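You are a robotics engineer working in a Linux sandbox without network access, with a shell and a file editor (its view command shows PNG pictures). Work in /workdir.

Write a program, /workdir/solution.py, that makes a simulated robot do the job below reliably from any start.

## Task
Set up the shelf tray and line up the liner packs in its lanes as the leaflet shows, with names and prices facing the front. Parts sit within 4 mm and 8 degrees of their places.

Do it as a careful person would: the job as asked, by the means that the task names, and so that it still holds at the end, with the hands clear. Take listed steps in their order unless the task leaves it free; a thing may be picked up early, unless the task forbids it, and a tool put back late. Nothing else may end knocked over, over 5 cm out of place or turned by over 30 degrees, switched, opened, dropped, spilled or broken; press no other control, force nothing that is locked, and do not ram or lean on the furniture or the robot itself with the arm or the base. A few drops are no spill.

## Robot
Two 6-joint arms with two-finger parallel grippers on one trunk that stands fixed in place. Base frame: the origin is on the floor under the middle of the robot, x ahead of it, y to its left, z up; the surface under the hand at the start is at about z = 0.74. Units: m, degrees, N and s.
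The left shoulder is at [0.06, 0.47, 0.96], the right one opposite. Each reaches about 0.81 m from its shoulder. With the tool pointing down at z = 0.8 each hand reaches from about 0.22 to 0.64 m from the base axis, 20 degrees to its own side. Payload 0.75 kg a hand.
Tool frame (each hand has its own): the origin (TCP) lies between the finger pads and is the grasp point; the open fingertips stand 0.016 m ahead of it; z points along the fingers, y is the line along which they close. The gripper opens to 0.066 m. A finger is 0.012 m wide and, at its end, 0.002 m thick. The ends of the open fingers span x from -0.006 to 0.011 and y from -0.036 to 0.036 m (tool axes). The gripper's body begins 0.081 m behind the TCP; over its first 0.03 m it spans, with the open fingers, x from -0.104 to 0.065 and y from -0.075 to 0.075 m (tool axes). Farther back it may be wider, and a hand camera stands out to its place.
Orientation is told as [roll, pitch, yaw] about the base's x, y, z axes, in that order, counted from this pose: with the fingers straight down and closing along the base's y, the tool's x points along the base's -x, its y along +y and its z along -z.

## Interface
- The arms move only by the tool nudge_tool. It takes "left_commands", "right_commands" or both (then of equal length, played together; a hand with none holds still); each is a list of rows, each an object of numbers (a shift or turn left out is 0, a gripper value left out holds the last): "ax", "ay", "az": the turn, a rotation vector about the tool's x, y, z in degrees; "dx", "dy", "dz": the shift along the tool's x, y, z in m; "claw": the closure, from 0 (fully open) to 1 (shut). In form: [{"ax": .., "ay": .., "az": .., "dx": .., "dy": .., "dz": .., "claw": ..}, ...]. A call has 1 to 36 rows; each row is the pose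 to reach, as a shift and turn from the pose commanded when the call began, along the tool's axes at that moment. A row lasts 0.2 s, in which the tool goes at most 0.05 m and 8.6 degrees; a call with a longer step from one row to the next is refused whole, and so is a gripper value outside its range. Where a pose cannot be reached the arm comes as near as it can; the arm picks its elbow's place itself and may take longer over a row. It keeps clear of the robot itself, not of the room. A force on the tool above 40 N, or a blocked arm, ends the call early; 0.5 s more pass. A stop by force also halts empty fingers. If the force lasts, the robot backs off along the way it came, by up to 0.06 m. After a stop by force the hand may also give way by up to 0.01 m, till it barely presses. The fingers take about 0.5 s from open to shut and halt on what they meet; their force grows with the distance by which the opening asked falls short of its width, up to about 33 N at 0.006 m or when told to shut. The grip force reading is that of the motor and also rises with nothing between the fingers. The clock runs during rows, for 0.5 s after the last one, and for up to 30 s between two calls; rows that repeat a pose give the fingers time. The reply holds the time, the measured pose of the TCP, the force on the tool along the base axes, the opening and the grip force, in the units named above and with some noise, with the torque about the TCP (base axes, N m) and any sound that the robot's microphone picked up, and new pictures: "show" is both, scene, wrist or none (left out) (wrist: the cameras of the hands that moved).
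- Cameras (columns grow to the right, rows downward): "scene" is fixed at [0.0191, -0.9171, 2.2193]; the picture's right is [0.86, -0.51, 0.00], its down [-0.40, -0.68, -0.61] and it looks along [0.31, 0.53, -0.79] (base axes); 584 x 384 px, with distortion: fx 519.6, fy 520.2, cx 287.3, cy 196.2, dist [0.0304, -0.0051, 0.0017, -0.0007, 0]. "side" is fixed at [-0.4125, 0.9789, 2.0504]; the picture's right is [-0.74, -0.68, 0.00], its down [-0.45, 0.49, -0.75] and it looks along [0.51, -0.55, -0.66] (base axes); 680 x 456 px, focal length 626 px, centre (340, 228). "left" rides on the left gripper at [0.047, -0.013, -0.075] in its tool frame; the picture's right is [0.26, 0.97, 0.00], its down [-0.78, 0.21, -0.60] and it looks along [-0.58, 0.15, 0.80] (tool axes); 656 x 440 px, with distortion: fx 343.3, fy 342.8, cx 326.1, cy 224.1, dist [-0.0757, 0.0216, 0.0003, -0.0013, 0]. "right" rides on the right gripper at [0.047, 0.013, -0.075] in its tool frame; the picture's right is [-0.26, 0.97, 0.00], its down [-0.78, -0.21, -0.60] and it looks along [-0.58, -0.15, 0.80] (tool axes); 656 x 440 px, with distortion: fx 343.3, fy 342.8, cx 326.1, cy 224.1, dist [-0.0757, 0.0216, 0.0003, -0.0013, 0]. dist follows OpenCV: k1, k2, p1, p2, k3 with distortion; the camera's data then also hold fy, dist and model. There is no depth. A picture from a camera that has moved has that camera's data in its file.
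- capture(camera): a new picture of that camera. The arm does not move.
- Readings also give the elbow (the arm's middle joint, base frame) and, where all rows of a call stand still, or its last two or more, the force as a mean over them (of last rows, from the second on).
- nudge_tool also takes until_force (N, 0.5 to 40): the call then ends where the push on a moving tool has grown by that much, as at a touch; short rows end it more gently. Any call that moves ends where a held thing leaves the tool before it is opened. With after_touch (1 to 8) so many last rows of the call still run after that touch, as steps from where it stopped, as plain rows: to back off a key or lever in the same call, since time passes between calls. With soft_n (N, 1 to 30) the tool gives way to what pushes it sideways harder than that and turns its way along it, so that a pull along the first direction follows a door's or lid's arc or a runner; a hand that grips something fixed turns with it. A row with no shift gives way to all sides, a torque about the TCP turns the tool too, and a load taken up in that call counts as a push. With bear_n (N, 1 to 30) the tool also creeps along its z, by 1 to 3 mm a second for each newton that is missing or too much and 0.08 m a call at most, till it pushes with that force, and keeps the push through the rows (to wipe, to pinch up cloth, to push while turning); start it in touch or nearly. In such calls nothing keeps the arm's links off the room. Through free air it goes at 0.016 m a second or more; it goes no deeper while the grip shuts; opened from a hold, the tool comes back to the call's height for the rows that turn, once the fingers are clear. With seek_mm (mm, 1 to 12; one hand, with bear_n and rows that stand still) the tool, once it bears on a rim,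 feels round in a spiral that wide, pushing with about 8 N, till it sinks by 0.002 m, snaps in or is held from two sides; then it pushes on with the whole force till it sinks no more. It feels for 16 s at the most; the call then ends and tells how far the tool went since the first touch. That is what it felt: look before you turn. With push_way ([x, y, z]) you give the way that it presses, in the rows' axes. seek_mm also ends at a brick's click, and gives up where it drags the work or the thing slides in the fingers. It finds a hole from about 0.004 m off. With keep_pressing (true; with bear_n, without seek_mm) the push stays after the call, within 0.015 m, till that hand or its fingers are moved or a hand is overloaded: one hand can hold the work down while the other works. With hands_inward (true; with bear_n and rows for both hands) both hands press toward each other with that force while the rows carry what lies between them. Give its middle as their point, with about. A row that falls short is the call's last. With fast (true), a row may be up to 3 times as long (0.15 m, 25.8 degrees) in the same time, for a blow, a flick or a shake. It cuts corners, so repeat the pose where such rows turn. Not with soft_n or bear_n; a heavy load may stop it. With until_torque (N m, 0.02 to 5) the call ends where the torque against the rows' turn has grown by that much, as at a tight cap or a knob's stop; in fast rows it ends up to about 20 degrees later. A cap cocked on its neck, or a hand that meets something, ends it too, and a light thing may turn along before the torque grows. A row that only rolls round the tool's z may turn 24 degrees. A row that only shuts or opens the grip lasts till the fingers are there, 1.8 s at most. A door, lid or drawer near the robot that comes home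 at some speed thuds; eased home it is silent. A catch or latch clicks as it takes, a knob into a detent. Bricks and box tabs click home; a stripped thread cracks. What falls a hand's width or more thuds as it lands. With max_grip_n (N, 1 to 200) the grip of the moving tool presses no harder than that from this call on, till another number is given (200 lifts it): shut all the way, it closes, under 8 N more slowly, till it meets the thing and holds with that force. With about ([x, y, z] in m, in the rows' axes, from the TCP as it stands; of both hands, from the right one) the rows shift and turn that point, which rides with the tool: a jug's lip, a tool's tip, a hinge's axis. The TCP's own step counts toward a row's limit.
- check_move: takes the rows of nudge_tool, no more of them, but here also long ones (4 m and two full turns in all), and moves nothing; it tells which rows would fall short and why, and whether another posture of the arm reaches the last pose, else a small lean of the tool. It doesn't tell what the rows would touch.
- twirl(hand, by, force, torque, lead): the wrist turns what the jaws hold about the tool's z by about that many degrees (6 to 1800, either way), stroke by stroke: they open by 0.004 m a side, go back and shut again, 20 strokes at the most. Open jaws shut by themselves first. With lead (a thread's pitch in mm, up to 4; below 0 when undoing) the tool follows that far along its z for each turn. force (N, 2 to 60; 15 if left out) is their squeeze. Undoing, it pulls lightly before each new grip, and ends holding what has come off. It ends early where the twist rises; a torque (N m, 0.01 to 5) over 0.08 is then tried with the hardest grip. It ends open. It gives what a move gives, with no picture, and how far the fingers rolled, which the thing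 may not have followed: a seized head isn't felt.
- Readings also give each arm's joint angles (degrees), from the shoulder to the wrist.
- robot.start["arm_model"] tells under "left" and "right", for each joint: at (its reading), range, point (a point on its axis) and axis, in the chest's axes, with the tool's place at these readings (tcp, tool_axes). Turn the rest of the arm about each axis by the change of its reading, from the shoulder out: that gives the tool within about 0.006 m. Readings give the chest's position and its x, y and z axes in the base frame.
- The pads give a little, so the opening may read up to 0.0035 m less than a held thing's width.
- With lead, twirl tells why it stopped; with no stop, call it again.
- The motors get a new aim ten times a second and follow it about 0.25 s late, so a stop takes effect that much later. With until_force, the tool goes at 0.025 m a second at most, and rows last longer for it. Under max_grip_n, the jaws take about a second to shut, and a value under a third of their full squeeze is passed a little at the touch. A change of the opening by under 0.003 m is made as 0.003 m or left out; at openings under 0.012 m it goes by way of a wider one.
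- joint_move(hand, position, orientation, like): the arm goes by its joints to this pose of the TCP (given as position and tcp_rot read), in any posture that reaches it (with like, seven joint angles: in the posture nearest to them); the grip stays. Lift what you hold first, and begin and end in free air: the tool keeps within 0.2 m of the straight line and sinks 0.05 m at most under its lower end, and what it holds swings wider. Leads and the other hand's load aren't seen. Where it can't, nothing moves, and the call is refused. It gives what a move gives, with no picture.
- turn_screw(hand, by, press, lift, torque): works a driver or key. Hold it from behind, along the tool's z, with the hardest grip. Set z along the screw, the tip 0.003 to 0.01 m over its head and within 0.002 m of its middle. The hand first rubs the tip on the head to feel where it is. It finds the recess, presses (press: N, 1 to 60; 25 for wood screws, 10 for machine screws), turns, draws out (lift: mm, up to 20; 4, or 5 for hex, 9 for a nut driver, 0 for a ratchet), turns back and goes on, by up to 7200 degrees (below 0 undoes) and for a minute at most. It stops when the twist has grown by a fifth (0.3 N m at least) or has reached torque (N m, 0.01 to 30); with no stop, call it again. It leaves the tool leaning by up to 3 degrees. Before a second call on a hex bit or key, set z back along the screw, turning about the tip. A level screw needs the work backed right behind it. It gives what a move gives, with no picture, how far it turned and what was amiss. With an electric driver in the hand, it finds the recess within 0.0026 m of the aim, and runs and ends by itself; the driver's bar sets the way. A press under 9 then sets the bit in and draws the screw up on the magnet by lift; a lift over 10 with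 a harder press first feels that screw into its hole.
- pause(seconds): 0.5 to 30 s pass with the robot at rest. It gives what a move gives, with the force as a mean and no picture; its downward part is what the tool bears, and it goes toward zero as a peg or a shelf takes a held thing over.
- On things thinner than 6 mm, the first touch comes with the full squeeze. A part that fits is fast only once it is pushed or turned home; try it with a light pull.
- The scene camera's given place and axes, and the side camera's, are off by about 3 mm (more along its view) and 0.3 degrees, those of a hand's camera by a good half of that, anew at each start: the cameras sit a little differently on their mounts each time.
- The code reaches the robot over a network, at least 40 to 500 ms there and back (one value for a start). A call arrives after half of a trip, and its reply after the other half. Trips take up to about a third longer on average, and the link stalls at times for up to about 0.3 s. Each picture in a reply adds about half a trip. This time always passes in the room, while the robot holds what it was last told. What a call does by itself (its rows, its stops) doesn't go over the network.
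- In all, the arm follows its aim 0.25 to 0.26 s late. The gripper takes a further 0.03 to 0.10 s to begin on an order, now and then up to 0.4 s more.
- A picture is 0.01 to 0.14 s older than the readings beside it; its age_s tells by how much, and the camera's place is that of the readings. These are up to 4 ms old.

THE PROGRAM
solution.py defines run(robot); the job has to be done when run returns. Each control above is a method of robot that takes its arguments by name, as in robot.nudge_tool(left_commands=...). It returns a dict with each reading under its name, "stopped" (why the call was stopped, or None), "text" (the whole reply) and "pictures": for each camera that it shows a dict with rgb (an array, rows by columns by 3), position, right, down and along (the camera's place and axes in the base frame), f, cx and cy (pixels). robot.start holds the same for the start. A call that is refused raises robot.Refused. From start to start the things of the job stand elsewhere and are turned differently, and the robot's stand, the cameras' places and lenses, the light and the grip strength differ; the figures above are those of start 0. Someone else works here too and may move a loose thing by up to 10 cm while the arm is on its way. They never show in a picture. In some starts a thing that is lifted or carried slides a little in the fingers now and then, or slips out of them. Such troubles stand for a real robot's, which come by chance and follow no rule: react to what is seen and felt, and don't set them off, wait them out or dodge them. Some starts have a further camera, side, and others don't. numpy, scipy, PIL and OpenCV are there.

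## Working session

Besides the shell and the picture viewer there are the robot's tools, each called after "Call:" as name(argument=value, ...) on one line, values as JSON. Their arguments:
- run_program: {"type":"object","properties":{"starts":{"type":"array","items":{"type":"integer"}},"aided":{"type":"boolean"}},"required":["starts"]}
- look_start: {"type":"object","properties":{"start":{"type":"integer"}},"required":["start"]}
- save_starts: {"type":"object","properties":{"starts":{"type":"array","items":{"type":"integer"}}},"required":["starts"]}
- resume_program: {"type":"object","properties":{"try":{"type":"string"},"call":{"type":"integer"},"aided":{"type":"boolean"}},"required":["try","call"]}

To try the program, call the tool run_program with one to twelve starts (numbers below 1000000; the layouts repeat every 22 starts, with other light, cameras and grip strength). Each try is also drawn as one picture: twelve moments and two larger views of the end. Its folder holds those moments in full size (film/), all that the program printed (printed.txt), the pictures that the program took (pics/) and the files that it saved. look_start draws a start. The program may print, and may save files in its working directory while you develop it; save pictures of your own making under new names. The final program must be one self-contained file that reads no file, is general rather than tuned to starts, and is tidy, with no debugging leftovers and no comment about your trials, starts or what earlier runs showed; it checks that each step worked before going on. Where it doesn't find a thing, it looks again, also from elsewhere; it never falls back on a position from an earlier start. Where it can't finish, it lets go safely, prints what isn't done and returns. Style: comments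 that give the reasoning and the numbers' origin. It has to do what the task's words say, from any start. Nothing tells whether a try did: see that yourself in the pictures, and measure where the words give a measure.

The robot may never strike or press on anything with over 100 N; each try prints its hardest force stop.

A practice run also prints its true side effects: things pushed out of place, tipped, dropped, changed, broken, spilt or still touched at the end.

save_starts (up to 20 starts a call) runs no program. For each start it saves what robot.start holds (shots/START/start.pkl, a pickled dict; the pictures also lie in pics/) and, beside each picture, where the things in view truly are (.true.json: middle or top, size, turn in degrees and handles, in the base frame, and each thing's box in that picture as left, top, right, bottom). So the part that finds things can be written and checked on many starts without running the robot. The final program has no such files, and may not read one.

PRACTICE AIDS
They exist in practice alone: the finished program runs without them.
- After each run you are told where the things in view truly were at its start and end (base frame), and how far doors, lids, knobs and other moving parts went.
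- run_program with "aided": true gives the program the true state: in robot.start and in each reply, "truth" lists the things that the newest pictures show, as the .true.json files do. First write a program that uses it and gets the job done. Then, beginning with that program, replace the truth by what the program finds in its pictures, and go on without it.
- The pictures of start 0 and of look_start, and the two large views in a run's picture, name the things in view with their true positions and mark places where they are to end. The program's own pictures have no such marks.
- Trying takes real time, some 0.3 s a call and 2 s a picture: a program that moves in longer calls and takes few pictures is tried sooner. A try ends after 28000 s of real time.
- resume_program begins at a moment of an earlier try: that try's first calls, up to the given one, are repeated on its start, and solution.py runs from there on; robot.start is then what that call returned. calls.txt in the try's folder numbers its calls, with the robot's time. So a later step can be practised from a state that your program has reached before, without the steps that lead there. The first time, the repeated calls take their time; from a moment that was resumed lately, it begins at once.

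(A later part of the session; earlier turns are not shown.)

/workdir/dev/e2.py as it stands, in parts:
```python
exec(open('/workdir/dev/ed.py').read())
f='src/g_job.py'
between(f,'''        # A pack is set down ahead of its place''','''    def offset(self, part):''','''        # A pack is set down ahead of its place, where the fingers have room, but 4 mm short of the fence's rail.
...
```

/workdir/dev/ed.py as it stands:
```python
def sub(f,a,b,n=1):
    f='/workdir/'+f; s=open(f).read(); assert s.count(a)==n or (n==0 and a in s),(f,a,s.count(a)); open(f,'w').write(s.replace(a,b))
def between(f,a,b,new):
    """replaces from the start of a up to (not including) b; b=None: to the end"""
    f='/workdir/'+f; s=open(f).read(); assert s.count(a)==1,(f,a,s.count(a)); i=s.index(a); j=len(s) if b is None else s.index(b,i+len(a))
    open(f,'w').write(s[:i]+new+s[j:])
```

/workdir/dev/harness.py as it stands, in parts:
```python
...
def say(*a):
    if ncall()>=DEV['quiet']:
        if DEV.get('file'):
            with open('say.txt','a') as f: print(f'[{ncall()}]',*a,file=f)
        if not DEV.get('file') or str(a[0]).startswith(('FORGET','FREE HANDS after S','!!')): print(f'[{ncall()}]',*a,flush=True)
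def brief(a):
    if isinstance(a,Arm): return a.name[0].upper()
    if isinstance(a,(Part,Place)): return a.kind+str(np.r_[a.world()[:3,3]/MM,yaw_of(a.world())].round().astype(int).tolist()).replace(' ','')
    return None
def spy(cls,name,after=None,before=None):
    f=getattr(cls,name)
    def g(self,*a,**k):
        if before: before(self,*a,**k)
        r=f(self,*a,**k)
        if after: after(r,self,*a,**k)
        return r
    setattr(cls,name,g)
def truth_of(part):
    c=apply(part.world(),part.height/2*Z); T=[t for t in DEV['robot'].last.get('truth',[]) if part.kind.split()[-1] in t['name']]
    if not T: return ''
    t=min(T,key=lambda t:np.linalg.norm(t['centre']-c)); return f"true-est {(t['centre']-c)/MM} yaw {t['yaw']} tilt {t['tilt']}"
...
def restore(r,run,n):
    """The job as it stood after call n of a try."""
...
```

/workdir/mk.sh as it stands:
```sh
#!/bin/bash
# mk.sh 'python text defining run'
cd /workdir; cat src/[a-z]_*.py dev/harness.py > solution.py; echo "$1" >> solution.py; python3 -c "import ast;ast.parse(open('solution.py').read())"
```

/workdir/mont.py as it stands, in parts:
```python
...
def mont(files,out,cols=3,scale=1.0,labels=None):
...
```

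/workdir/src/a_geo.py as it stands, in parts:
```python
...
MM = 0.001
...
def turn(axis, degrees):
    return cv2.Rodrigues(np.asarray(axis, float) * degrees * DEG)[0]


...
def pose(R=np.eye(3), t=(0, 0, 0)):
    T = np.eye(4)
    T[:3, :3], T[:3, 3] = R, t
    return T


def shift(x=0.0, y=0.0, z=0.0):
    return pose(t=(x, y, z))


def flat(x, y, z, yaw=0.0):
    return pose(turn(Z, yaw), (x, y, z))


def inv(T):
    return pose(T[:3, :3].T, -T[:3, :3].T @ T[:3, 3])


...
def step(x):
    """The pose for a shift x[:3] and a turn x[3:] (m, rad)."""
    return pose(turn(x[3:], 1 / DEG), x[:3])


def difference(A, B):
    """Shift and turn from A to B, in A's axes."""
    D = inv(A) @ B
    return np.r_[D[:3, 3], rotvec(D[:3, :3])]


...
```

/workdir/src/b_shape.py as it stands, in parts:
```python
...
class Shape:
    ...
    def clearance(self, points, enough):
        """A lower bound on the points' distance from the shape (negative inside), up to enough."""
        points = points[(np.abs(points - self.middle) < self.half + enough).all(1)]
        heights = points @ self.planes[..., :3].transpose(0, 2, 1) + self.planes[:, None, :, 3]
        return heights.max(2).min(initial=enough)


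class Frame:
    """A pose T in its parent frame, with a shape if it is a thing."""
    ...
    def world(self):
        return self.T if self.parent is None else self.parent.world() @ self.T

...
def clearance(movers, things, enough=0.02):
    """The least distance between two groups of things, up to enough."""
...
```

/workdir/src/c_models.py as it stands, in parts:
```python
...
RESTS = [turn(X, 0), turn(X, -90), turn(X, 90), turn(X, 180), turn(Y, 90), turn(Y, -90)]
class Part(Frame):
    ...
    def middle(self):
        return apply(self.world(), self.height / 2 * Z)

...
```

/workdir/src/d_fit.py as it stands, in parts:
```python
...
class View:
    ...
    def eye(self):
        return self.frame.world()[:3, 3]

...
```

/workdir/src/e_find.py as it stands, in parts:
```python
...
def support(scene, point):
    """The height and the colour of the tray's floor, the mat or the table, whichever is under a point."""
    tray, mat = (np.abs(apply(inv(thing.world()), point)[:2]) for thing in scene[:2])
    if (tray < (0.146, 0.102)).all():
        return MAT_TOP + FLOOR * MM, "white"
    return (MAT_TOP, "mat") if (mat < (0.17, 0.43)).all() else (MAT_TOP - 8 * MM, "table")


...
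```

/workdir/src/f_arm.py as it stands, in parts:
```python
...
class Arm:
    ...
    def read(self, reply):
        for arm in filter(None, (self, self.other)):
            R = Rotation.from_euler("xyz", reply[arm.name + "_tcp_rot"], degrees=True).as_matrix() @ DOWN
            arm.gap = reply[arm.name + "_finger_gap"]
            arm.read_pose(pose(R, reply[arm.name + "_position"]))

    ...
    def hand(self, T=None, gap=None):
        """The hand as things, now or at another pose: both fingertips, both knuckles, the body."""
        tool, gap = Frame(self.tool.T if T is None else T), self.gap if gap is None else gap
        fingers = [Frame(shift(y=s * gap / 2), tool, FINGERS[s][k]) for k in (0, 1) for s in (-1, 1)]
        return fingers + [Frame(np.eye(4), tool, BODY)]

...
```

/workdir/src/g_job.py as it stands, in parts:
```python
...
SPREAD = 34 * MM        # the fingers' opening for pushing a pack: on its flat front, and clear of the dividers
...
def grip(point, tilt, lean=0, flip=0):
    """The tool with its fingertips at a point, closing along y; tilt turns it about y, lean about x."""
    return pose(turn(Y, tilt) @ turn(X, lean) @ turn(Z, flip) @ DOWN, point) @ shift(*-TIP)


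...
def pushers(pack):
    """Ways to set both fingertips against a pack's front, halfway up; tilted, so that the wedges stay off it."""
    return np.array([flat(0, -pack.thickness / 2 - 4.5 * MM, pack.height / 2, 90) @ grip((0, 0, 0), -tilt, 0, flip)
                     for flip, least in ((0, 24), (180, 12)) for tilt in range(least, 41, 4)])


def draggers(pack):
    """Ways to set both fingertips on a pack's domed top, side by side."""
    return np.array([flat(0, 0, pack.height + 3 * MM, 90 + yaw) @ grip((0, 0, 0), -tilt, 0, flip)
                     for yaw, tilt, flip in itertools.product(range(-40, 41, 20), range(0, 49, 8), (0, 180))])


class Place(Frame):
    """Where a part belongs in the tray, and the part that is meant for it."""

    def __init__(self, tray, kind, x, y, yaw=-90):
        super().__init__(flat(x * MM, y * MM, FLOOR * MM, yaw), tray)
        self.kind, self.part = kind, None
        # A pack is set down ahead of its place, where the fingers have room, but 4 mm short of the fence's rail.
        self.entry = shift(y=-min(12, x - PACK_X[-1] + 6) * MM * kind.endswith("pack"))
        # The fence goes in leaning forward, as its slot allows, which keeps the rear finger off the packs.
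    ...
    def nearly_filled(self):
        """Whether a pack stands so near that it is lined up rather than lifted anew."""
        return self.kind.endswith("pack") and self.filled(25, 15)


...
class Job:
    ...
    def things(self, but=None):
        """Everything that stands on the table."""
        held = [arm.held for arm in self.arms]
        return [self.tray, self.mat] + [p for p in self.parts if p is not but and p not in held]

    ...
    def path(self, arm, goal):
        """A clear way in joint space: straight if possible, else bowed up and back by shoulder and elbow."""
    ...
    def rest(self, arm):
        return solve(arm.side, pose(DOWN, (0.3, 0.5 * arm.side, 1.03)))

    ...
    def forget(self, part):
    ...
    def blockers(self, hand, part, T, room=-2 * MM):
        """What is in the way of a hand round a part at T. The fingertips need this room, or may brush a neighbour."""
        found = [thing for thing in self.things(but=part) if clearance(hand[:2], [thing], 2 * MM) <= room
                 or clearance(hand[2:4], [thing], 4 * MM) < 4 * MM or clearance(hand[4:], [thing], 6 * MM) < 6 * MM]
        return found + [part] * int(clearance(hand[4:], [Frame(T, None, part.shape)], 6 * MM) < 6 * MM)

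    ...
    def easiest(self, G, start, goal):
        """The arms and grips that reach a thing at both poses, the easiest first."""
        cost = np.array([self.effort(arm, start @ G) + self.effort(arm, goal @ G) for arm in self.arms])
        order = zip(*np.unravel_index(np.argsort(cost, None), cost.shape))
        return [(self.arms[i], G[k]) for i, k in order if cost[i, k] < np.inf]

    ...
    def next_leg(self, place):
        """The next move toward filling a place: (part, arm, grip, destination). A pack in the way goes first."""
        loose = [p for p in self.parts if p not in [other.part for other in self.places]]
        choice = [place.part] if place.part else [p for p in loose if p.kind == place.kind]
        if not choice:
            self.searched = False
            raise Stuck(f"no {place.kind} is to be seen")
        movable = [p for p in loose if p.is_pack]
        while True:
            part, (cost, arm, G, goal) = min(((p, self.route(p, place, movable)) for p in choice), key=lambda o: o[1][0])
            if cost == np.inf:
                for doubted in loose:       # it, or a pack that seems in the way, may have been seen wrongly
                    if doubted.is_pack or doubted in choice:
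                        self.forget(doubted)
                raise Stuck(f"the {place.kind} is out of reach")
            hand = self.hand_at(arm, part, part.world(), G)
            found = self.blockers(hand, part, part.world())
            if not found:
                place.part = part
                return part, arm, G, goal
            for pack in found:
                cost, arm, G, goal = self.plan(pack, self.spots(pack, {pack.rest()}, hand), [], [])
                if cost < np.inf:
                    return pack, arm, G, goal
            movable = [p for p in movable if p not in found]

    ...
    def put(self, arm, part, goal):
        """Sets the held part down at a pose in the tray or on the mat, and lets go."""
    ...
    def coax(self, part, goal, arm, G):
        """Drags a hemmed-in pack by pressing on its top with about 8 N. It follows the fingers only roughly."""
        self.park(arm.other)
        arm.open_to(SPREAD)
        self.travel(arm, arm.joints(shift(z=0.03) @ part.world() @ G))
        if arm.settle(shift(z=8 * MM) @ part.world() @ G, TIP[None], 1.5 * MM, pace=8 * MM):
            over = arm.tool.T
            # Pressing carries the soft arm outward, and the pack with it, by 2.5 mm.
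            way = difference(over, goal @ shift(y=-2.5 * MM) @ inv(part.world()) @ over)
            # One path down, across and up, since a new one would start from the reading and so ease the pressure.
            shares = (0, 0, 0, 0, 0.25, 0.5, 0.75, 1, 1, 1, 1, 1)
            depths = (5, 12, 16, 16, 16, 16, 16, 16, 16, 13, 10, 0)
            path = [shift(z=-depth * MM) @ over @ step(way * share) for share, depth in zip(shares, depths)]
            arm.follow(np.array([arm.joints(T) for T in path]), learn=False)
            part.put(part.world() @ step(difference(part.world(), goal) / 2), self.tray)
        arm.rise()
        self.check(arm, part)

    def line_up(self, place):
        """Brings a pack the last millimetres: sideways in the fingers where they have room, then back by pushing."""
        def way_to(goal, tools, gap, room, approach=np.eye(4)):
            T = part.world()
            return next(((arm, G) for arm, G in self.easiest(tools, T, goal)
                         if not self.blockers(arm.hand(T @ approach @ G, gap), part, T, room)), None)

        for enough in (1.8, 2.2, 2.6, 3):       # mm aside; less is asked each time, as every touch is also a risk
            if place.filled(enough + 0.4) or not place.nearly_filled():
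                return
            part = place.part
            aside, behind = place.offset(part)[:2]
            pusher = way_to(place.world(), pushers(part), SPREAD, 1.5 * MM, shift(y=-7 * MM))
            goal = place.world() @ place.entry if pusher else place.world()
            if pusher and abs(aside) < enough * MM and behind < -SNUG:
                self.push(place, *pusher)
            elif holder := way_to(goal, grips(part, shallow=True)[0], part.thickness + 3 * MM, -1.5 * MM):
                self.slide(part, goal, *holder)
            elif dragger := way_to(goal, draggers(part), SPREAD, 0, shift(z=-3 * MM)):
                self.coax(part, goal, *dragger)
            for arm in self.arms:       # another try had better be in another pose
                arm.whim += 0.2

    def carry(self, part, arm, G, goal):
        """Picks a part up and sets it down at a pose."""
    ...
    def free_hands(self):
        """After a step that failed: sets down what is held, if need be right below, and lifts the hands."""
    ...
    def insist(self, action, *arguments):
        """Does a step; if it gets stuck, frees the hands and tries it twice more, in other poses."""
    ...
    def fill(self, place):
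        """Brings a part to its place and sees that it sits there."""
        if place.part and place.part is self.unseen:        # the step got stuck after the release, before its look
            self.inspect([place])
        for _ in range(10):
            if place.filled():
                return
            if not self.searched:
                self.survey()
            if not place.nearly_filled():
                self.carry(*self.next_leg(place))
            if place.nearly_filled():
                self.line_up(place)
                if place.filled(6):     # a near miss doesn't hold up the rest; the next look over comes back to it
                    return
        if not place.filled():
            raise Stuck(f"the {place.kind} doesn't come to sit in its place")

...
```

View /workdir/runs/049_start108/film.png

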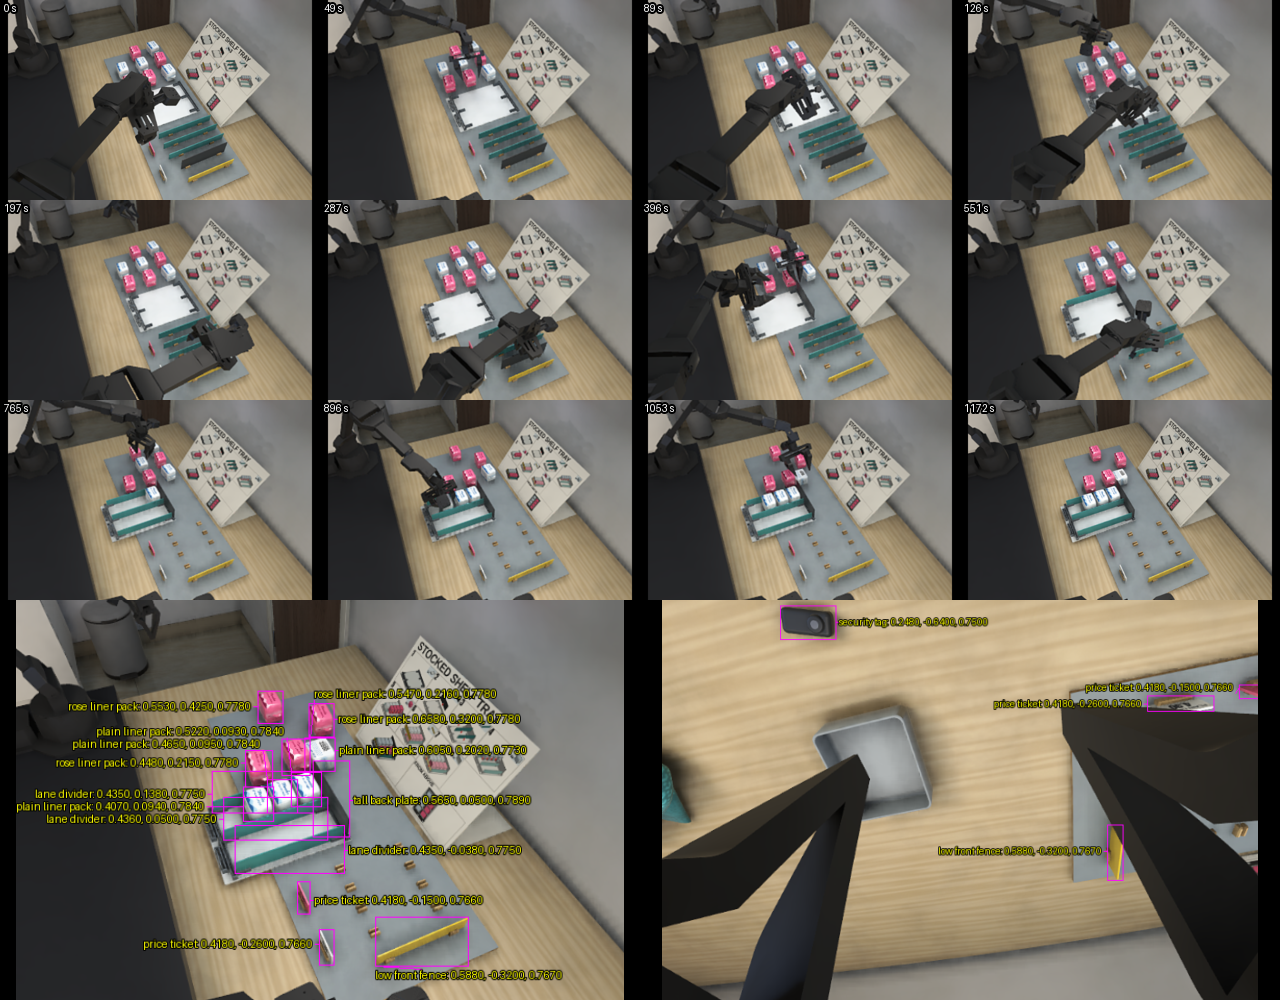

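```bash
cd /workdir && cp solution.py old/solution_049.py; ls runs/049_start108; grep -n -i -E "left the tool|stopped|thud" runs/049_start108/calls.txt | cut -c1-200 | head; sed -n 395,404p runs/049_start108/calls.txt | cut -c1-200; ls runs/049_start108/pics | grep png | tail -45 | tr '\n' ' '
```

```text
calls.txt
film
film.png
pics
printed.txt
solution.py
395 991.9 s nudge_tool
396 992.7 s joint_move
397 995.7 s nudge_tool
398 995.8 s capture
399 1001.4 s nudge_tool
400 1001.6 s capture
401 1006.8 s nudge_tool
402 1007.0 s capture
403 1013.1 s nudge_tool
404 1013.2 s capture
303_left.png 307_left.png 313_left.png 324_left.png 336_left.png 340_left.png 344_left.png 350_left.png 362_left.png 374_left.png 386_left.png 388_left.png 392_left.png 398_left.png 408_left.png 420_left.png 432_left.png 435_left.png 439_left.png 448_left.png 450_left.png 452_left.png 454_left.png 456_left.png 458_left.png 460_left.png 462_left.png 464_left.png 466_left.png 469_left.png 471_left.png 473_left.png 475_left.png 477_left.png 479_left.png 481_left.png 483_left.png 485_left.png 488_left.png 490_left.png 492_left.png 494_left.png 496_left.png 498_left.png 500_left.png 
```

```bash
cd /workdir && ./mk.sh 'def run(robot): dev_run(robot,main,bad=1,file=1)'
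```

```text
(no output)
```

Call:
run_program(starts=[108], aided=true)

```text
start 108: the program ran to its end; ended at 1750 s after 734 calls; force stops 0; side effects: none; picture: runs/050_start108/film.png
truly, at the start (base frame, m): lane divider middle [0.588, -0.11, 0.769], turned -90.0 degrees; lane divider middle [0.588, -0.16, 0.769], turned -90.0 degrees; lane divider middle [0.588, -0.21, 0.769], turned -90.0 degrees; tall back plate middle [0.588, -0.264, 0.783], turned 0.0 degrees; low front fence middle [0.588, -0.32, 0.767], turned 0.0 degrees; plain liner pack middle [0.658, 0.425, 0.778], turned -86.0 degrees; plain liner pack middle [0.658, 0.215, 0.778], turned -86.0 degrees; plain liner pack middle [0.553, 0.32, 0.778], turned -90.0 degrees; plain liner pack middle [0.448, 0.32, 0.778], turned -93.0 degrees; price ticket middle [0.418, -0.26, 0.766], turned -90.0 degrees; rose liner pack middle [0.658, 0.32, 0.778], turned -96.0 degrees; rose liner pack middle [0.553, 0.425, 0.778], turned -92.0 degrees; rose liner pack middle [0.553, 0.215, 0.778], turned -91.0 degrees; rose liner pack middle [0.448, 0.215, 0.778], turned -96.0 degrees; price ticket middle [0.418, -0.15, 0.766], turned -90.0 degrees; shelf tray middle [0.55, 0.05, 0.757], turned -90.0 degrees
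truly, at the end (base frame, m): lane divider middle [0.56, 0.137, 0.775], turned -90.0 degrees; lane divider middle [0.559, 0.049, 0.775], turned -90.0 degrees; lane divider middle [0.559, -0.039, 0.775], turned -90.0 degrees; tall back plate middle [0.689, 0.049, 0.789], turned 90.0 degrees; low front fence middle [0.431, 0.049, 0.773], turned 90.0 degrees; plain liner pack middle [0.529, 0.093, 0.784], turned -90.0 degrees; plain liner pack middle [0.472, 0.093, 0.784], turned -89.0 degrees; plain liner pack middle [0.588, 0.091, 0.784], turned -89.0 degrees; plain liner pack middle [0.648, 0.091, 0.784], turned -90.0 degrees; price ticket middle [0.416, 0.094, 0.772], turned -90.0 degrees; rose liner pack middle [0.47, 0.006, 0.784], turned -90.0 degrees; rose liner pack middle [0.529, 0.006, 0.784], turned -90.0 degrees; rose liner pack middle [0.647, 0.003, 0.784], turned -90.0 degrees; rose liner pack middle [0.588, 0.003, 0.784], turned -90.0 degrees; price ticket middle [0.416, 0.005, 0.772], turned -90.0 degrees; security tag middle [0.248, -0.64, 0.75], turned -110.0 degrees
All parts are in their places.
calls 734 time 1750.1 cpu 80
```

```bash
cd /workdir && sed -n 380,398p runs/049_start108/calls.txt | tr '\n' ';'; python3 - <<'E'
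import sys,glob,cv2
sys.path.insert(0,'/workdir'); from mont import mont
fs=[f'runs/049_start108/pics/{k}_left.png' for k in (420,432,435,439,448,450,452,454,456)]
ims=[(255*(cv2.imread(f)/255.)**.75).astype('uint8') for f in fs]
mont(ims,'v/a.png',3,.7,[f[-12:] for f in fs])
E
ls runs/050_start108/states | sort -n | tr '\n' ' '; grep -E "DONE|grasp" runs/050_start108/say.txt | cut -c1-110 | sed -n 9,18p
```

```text
380 956.5 s nudge_tool;381 957.8 s nudge_tool;382 960.7 s nudge_tool;383 960.9 s capture;384 969.4 s nudge_tool;385 975.2 s nudge_tool;386 975.4 s capture;387 977.4 s nudge_tool;388 978.5 s nudge_tool;389 980.9 s nudge_tool;390 981.0 s capture;391 983.7 s nudge_tool;392 985.7 s nudge_tool;393 988.0 s nudge_tool;394 990.6 s nudge_tool;395 991.9 s nudge_tool;396 992.7 s joint_move;397 995.7 s nudge_tool;398 995.8 s capture;71.pkl 90.pkl 149.pkl 210.pkl 238.pkl 265.pkl 299.pkl 337.pkl 372.pkl 444.pkl 477.pkl 511.pkl 546.pkl 586.pkl 605.pkl 627.pkl 648.pkl 678.pkl 704.pkl 733.pkl [238] grasp R divider[584,-206,748,0] tip [-36.8   0.   22. ] tilt 0 lean 0 cam 0.0
[265] DONE divider [-0.7  1.1 -0.  -0.5  0.   0.2] TRUE [0.  0.4 0.5] yaw -90.0 tilt 0 t 687.2
[265] grasp L plain pack[443,324,749,-93] tip [ 0.  0. 39.] tilt 18 lean -0 cam 0.3
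[299] DONE plain pack [ 1.5  1.2 -0.5  0.  -0.2  0.4] TRUE [ 1.2 -0.5  1. ] yaw -89.0 tilt 0 t 767.7
[299] grasp L plain pack[548,325,748,-90] tip [ 0.  0. 39.] tilt 0 lean 0 cam 0.0
[337] DONE plain pack [ 1.7 -0.1 -0.3  0.1 -0.2  0.6] TRUE [ 2.2 -0.4  1. ] yaw -89.0 tilt 0 t 855.8
[337] grasp L plain pack[654,430,748,-86] tip [ 0.   0.  32.4] tilt 0 lean 15 cam 0.0
[372] DONE plain pack [-0.7 -1.2 -0.2  0.1 -0.2  0.4] TRUE [ 0.2 -1.3  1. ] yaw -89.0 tilt 0 t 936.2
[372] grasp L plain pack[654,219,748,-86] tip [ 0.   0.  32.4] tilt 24 lean -14 cam 0.4
[397] grasp L plain pack[428,354,748,2] tip [ 0.  0. 39.] tilt 0 lean 0 cam 0.0
```

View /workdir/v/a.png

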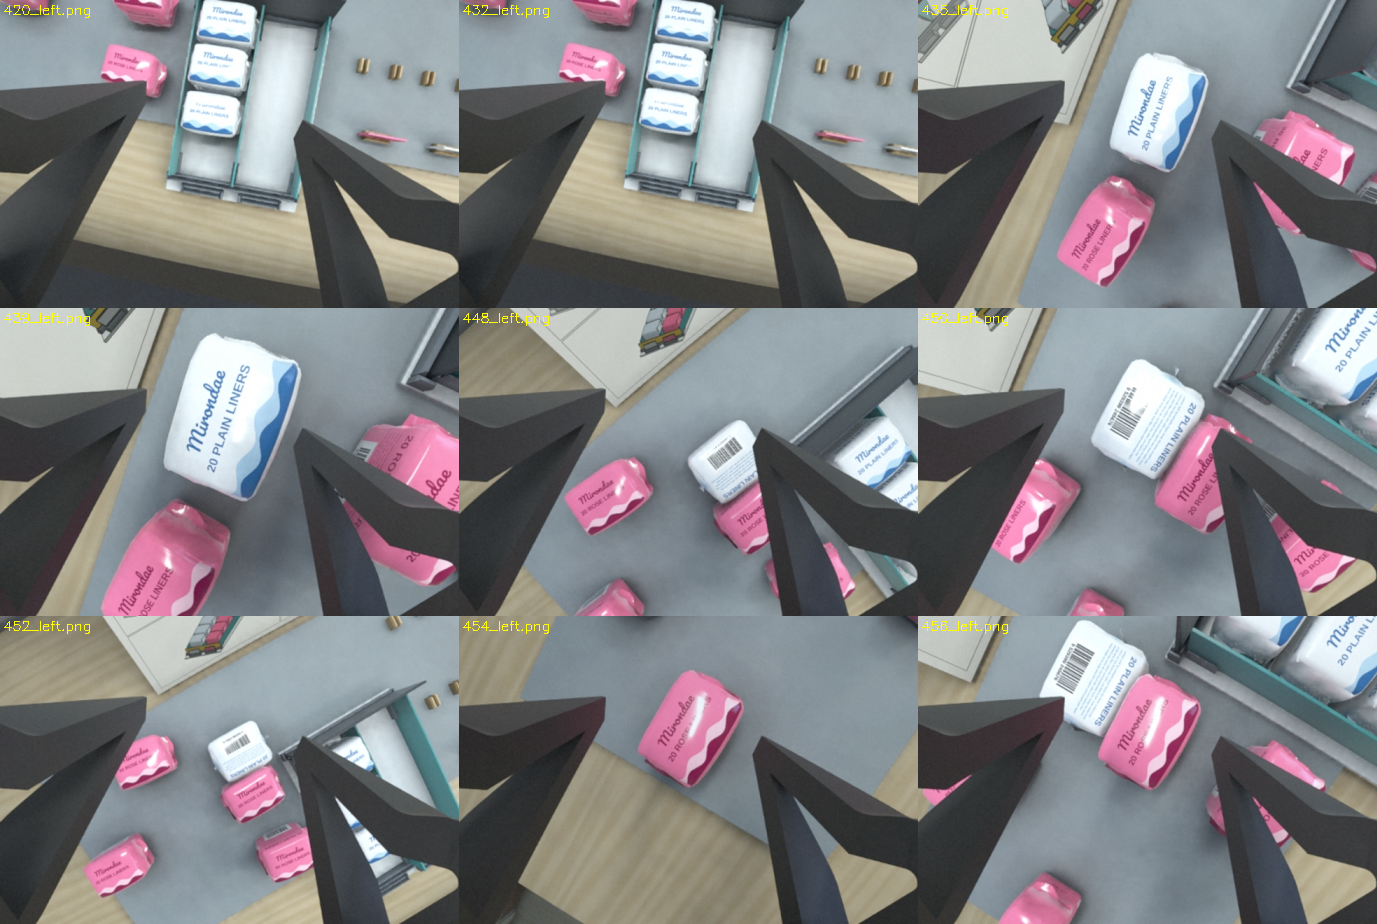

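```bash
cd /workdir && python3 - <<'E'
import sys; sys.path.insert(0,'dev')
from ed import *
f='src/g_job.py'
between(f,'def draggers(pack):','class Place(Frame):','''def draggers(pack):
    """Ways to set both fingertips, side by side, on the domed face of a pack that is up."""
    R = RESTS[pack.rest()]
    top = shift(z=pack.height / 2) @ pose(R.T) @ shift(z=np.abs(R[2]) @ pack.size / 2 + 3 * MM)
    return np.array([top @ flat(0, 0, 0, 90 + yaw) @ grip((0, 0, 0), -tilt, 0, flip)
                     for yaw, tilt, flip in itertools.product(range(-40, 41, 20), range(0, 49, 8), (0, 180))])


''')
sub(f,'''        """The next move toward filling a place: (part, arm, grip, destination). A pack in the way goes first."""''',
'''        """The next move toward filling a place: (part, arm, grip, destination). A pack in the way goes first.

        Where packs had to be dragged apart instead, there is none yet.
        """''')
sub(f,'''            if cost == np.inf:
                for doubted in loose:''','''            if cost == np.inf:
                if any(self.make_room(p, loose) for p in choice if p.is_pack):
                    return None
                for doubted in loose:''')
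sub(f,'''            if not place.nearly_filled():
                self.carry(*self.next_leg(place))
''','''            if not place.nearly_filled() and (leg := self.next_leg(place)):
                self.carry(*leg)
''')
sub(f,'''            part.put(part.world() @ step(difference(part.world(), goal) / 2), self.tray)''','''            part.put(part.world() @ step(difference(part.world(), goal) / 2), part.parent)''')
sub(f,'''            way = difference(over, goal @ shift(y=-2.5 * MM) @ inv(part.world()) @ over)''','''            way = difference(over, shift(-2.5 * MM) @ goal @ inv(part.world()) @ over)''')
between(f,'    def line_up(self, place):','        for enough in','''    def way_to(self, part, goal, tools, gap, room, approach=np.eye(4)):
        """The easiest arm and tool pose for moving a part to a goal in which the hand has room, if there is one."""
        T = part.world()
        return next(((arm, G) for arm, G in self.easiest(tools, T, goal)
                     if not self.blockers(arm.hand(approach @ T @ G, gap), part, T, room)), None)

    def make_room(self, part, loose):
        """Packs that touch leave no room for a finger, so one is dragged away. Returns whether that was tried."""
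        def room(pack, T):      # raised, so that the floor under it doesn't count
            raised = Frame(shift(z=10 * MM) @ T, None, pack.shape)
            return clearance([raised], [self.tray] + self.things(but=pack)[2:], 15 * MM)

        packs = [part] + [p for p in loose if p.is_pack and p is not part and clearance([p], [part]) < 8 * MM]
        ways = [turn(Z, angle) @ X * 20 * MM for angle in sorted(range(-180, 180, 30), key=abs)[::-1]]     # nearer first
        moves = [(pack, shift(*way) @ pack.world()) for way in ways for pack in packs
                 if support(self.things(), pack.middle() + 1.5 * way) == support(self.things(), pack.middle())]
        for pack, goal in sorted(moves, key=lambda move: -room(*move)):
            if room(pack, goal) > room(pack, pack.world()) + 4 * MM:
                if dragger := self.way_to(pack, goal, draggers(pack), SPREAD, 0, shift(z=-3 * MM)):
                    self.coax(pack, goal, *dragger)
                    return True
        return False

    def line_up(self, place):
        """Brings a pack the last millimetres: sideways in the fingers where they have room, then back by pushing."""
''')
sub(f,'''            pusher = way_to(place.world(), pushers(part), SPREAD, 1.5 * MM, shift(y=-7 * MM))''','''            pusher = self.way_to(part, place.world(), pushers(part), SPREAD, 1.5 * MM, shift(*-7 * MM * part.world()[:3, 1]))''')
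sub(f,'''            elif holder := way_to(goal, grips''','''            elif holder := self.way_to(part, goal, grips''')
sub(f,'''            elif dragger := way_to(goal, draggers''','''            elif dragger := self.way_to(part, goal, draggers''')
E
cat >> dev/harness.py <<'E'
def graft(run,n,lost):
    """Goes on in another try of the same start with the calibration and places of this one."""
    def main(r):
        job=restore(r,run,n)
        for a in job.arms: a.read(r.robot.start); a.command,a.command_known,a.claw=a.q,False,0.01
        job.forget(min(job.parts,key=lambda p:np.linalg.norm(p.world()[:2,3]-lost)))
        try:
            for pl in job.places[:8]: job.insist(job.fill,pl)
        except Stuck as e: print('STUCK',e)
        job.free_hands()
    return main
spy(Job,'coax',before=lambda s,p,g,arm,G: say('  coax',brief(p),p.rest(),'by',(g-p.world())[:2,3]/MM,truth_of(p)),after=lambda r,s,p,g,arm,G: say('  coaxed',brief(p),p in s.parts,truth_of(p)))
E
./mk.sh 'def run(robot): dev_run(robot,graft("050_start108",372,(0.654,0.219)),replay="050_start108",n=0,bad=1,more=1)'
```

```text
(no output)
```

Call:
resume_program(try="049_start108", call=397, aided=true)

```text
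start 108: the program ran to its end; ended at 1250 s after 106 calls; force stops 0; side effects: none; picture: runs/051_start108/film.png
truly, at the start (base frame, m): lane divider middle [0.588, -0.11, 0.769], turned -90.0 degrees; lane divider middle [0.588, -0.16, 0.769], turned -90.0 degrees; lane divider middle [0.588, -0.21, 0.769], turned -90.0 degrees; tall back plate middle [0.588, -0.264, 0.783], turned 0.0 degrees; low front fence middle [0.588, -0.32, 0.767], turned 0.0 degrees; plain liner pack middle [0.658, 0.425, 0.778], turned -86.0 degrees; plain liner pack middle [0.658, 0.215, 0.778], turned -86.0 degrees; plain liner pack middle [0.553, 0.32, 0.778], turned -90.0 degrees; plain liner pack middle [0.448, 0.32, 0.778], turned -93.0 degrees; price ticket middle [0.418, -0.26, 0.766], turned -90.0 degrees; rose liner pack middle [0.658, 0.32, 0.778], turned -96.0 degrees; rose liner pack middle [0.553, 0.425, 0.778], turned -92.0 degrees; rose liner pack middle [0.553, 0.215, 0.778], turned -91.0 degrees; rose liner pack middle [0.448, 0.215, 0.778], turned -96.0 degrees; price ticket middle [0.418, -0.15, 0.766], turned -90.0 degrees; shelf tray middle [0.55, 0.05, 0.757], turned -90.0 degrees
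truly, at the end (base frame, m): lane divider middle [0.435, 0.138, 0.775], turned 90.0 degrees; lane divider middle [0.436, 0.05, 0.775], turned -90.0 degrees; lane divider middle [0.435, -0.038, 0.775], turned -90.0 degrees; tall back plate middle [0.565, 0.05, 0.789], turned 90.0 degrees; low front fence middle [0.588, -0.32, 0.767], turned 0.0 degrees; plain liner pack middle [0.407, 0.094, 0.784], turned -90.0 degrees; plain liner pack middle [0.347, 0.093, 0.784], turned -90.0 degrees; plain liner pack middle [0.465, 0.095, 0.784], turned -90.0 degrees; plain liner pack middle [0.522, 0.093, 0.784], turned -90.0 degrees; price ticket middle [0.418, -0.26, 0.766], turned -90.0 degrees; rose liner pack middle [0.658, 0.32, 0.778], turned -96.0 degrees; rose liner pack middle [0.553, 0.425, 0.778], turned -92.0 degrees; rose liner pack middle [0.527, 0.217, 0.778], turned -89.0 degrees; rose liner pack middle [0.448, 0.215, 0.778], turned -96.0 degrees; price ticket middle [0.418, -0.15, 0.766], turned -90.0 degrees; shelf tray middle [0.428, 0.05, 0.757], turned -90.0 degrees
-89.0 tilt 0
[395] survey -> 15 missing []
[395] grasp L plain pack[630,206,774,-90] tip [-4.6  6.6 29.5] tilt 90 lean -90 cam -0.0
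[397]    measure l True plain pack[629,205,774,-90]  true-est [ 5.  -3.3 -0.5] yaw -91.0 tilt 92
[403]   picked True gap 58.3
[405]  put at [-22.  345.4  35.4] tip [-4.3  6.3 29.5] tilt 90 lean -90 cam 0.0
[408]    measure l False plain pack[397,399,869,-168] held true-est [ 4.4 -5.4 -0. ] yaw 173.0 tilt 91
[419]    measure l True plain pack[399,401,784,-4]  true-est [ 4.4 -5.9 -1.5] yaw -16.0 tilt 87
[419]   released plain pack[399,401,784,-4] true-est [ 4.4 -5.9 -1.5] yaw -16.0 tilt 87
[419] grasp L plain pack[399,401,784,-4] tip [-6.9  0.  33.5] tilt 60 lean 0 cam -0.9
[421]    measure l True plain pack[398,400,784,-2]  true-est [ 5.4 -6.  -1.5] yaw -16.0 tilt 87
[426]   picked True gap 49.7
[428]  put at [  7.7 390.3  -1.2] tip [-7.3 -0.  33.1] tilt 60 lean -0 cam -0.9
[430]    measure l False plain pack[427,444,834,90] held true-est [ 6.  -2.9 -3.7] yaw 90.0 tilt 4
[441]    measure l True plain pack[430,446,749,90]  true-est [ 5.1 -3.7 -0.1] yaw 89.0 tilt 0
[441]   released plain pack[430,446,749,90] true-est [ 5.1 -3.7 -0.1] yaw 89.0 tilt 0
[441] grasp L plain pack[430,446,749,90] tip [ 0.  0. 39.] tilt 0 lean 0 cam 0.0
[444]    measure l True plain pack[430,446,748,90]  true-est [ 5.3 -4.1  0.3] yaw 89.0 tilt 0
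[448]    measure l True plain pack[430,446,748,90]  true-est [ 5.3 -3.6  0.2] yaw 89.0 tilt 0
[450]   picked True gap 49.3
[452]  put at [-86.8  44.2   5.5] tip [ 1.8  0.  39.9] tilt 0 lean 0 cam 0.0
[455]     fit tray BAD 0.33 n=12 moved [ 1.3  0.  -0.1 -0.  -0.  -0. ] sd [0.2 0.6 0.4 0.1 0.1 0.3]
[455]     fit tray BAD 0.41 n=13 moved [ 1.3 -0.9  0.  -0.   0.  -0.1] sd [0.2 2.2 0.4 0.1 0.1 1.1]
[455]     fit tray BAD 0.44 n=15 moved [ 1.3 -1.6  0.   0.   0.  -0.4] sd [0.2 3.6 0.4 0.1 0.1 1.8]
[455]    measure l True plain pack[335,97,839,-89] held true-est [ 4.  -3.8  0. ] yaw -90.0 tilt 0
[467]    measure l True plain pack[335,97,754,-90]  true-est [ 4.  -4.3  0.8] yaw -90.0 tilt 0
[467]   released plain pack[335,97,754,-90] true-est [ 4.  -4.3  0.8] yaw -90.0 tilt 0
[467] push left [ 0.4 -8.  -0.3  0.1 -0.1 -0.5] tip [  0.  -30.   29.5] tilt 0 lean 0 cam -0.4
[478]    measure l True plain pack[342,97,754,-90]  true-est [ 4.5 -4.1  0.9] yaw -90.0 tilt 0
[478] DONE plain pack [ 0.6 -0.7 -0.4 -0.  -0.2  0.1] TRUE [ 1.2 -0.2  1. ] yaw -90.0 tilt 0 t 1249.4
[478] FREE HANDS after None
calls 478 time 1249.4 cpu 19
```

```bash
cd /workdir && awk 'length > 125 {print FILENAME": "FNR": "length}' src/[a-z]_*.py; wc -l src/*.py; diff <(cat old/src_final/[a-z]_*.py) <(cat src/[a-z]_*.py)
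```

```text
    76 src/a_geo.py
   125 src/b_shape.py
   172 src/c_models.py
   284 src/d_fit.py
   192 src/e_find.py
   284 src/f_arm.py
   938 src/g_job.py
  2071 total
1192,1193c1192,1195
<     """Ways to set both fingertips on a pack's domed top, side by side."""
<     return np.array([flat(0, 0, pack.height + 3 * MM, 90 + yaw) @ grip((0, 0, 0), -tilt, 0, flip)
---
>     """Ways to set both fingertips, side by side, on the domed face of a pack that is up."""
>     R = RESTS[pack.rest()]
>     top = shift(z=pack.height / 2) @ pose(R.T) @ shift(z=np.abs(R[2]) @ pack.size / 2 + 3 * MM)
>     return np.array([top @ flat(0, 0, 0, 90 + yaw) @ grip((0, 0, 0), -tilt, 0, flip)
1641c1643,1646
<         """The next move toward filling a place: (part, arm, grip, destination). A pack in the way goes first."""
---
>         """The next move toward filling a place: (part, arm, grip, destination). A pack in the way goes first.
> 
>         Where packs had to be dragged apart instead, there is none yet.
>         """
1650a1656,1657
>                 if any(self.make_room(p, loose) for p in choice if p.is_pack):
>                     return None
1904c1911
<             way = difference(over, goal @ shift(y=-2.5 * MM) @ inv(part.world()) @ over)
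---
>             way = difference(over, shift(-2.5 * MM) @ goal @ inv(part.world()) @ over)
1910c1917
<             part.put(part.world() @ step(difference(part.world(), goal) / 2), self.tray)
---
>             part.put(part.world() @ step(difference(part.world(), goal) / 2), part.parent)
1913a1921,1943
>     def way_to(self, part, goal, tools, gap, room, approach=np.eye(4)):
>         """The easiest arm and tool pose for moving a part to a goal in which the hand has room, if there is one."""
>         T = part.world()
>         return next(((arm, G) for arm, G in self.easiest(tools, T, goal)
>                      if not self.blockers(arm.hand(approach @ T @ G, gap), part, T, room)), None)
> 
>     def make_room(self, part, loose):
>         """Packs that touch leave no room for a finger, so one is dragged away. Returns whether that was tried."""
>         def room(pack, T):      # raised, so that the floor under it doesn't count
>             raised = Frame(shift(z=10 * MM) @ T, None, pack.shape)
>             return clearance([raised], [self.tray] + self.things(but=pack)[2:], 15 * MM)
> 
>         packs = [part] + [p for p in loose if p.is_pack and p is not part and clearance([p], [part]) < 8 * MM]
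>         ways = [turn(Z, angle) @ X * 20 * MM for angle in sorted(range(-180, 180, 30), key=abs)[::-1]]     # nearer first
>         moves = [(pack, shift(*way) @ pack.world()) for way in ways for pack in packs
>                  if support(self.things(), pack.middle() + 1.5 * way) == support(self.things(), pack.middle())]
>         for pack, goal in sorted(moves, key=lambda move: -room(*move)):
>             if room(pack, goal) > room(pack, pack.world()) + 4 * MM:
>                 if dragger := self.way_to(pack, goal, draggers(pack), SPREAD, 0, shift(z=-3 * MM)):
>                     self.coax(pack, goal, *dragger)
>                     return True
>         return False
> 
1916,1920d1945
<         def way_to(goal, tools, gap, room, approach=np.eye(4)):
<             T = part.world()
<             return next(((arm, G) for arm, G in self.easiest(tools, T, goal)
<                          if not self.blockers(arm.hand(T @ approach @ G, gap), part, T, room)), None)
< 
1926c1951
<             pusher = way_to(place.world(), pushers(part), SPREAD, 1.5 * MM, shift(y=-7 * MM))
---
>             pusher = self.way_to(part, place.world(), pushers(part), SPREAD, 1.5 * MM, shift(*-7 * MM * part.world()[:3, 1]))
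1930c1955
<             elif holder := way_to(goal, grips(part, shallow=True)[0], part.thickness + 3 * MM, -1.5 * MM):
---
>             elif holder := self.way_to(part, goal, grips(part, shallow=True)[0], part.thickness + 3 * MM, -1.5 * MM):
1932c1957
<             elif dragger := way_to(goal, draggers(part), SPREAD, 0, shift(z=-3 * MM)):
---
>             elif dragger := self.way_to(part, goal, draggers(part), SPREAD, 0, shift(z=-3 * MM)):
1984,1985c2009,2010
<             if not place.nearly_filled():
<                 self.carry(*self.next_leg(place))
---
>             if not place.nearly_filled() and (leg := self.next_leg(place)):
>                 self.carry(*leg)
```

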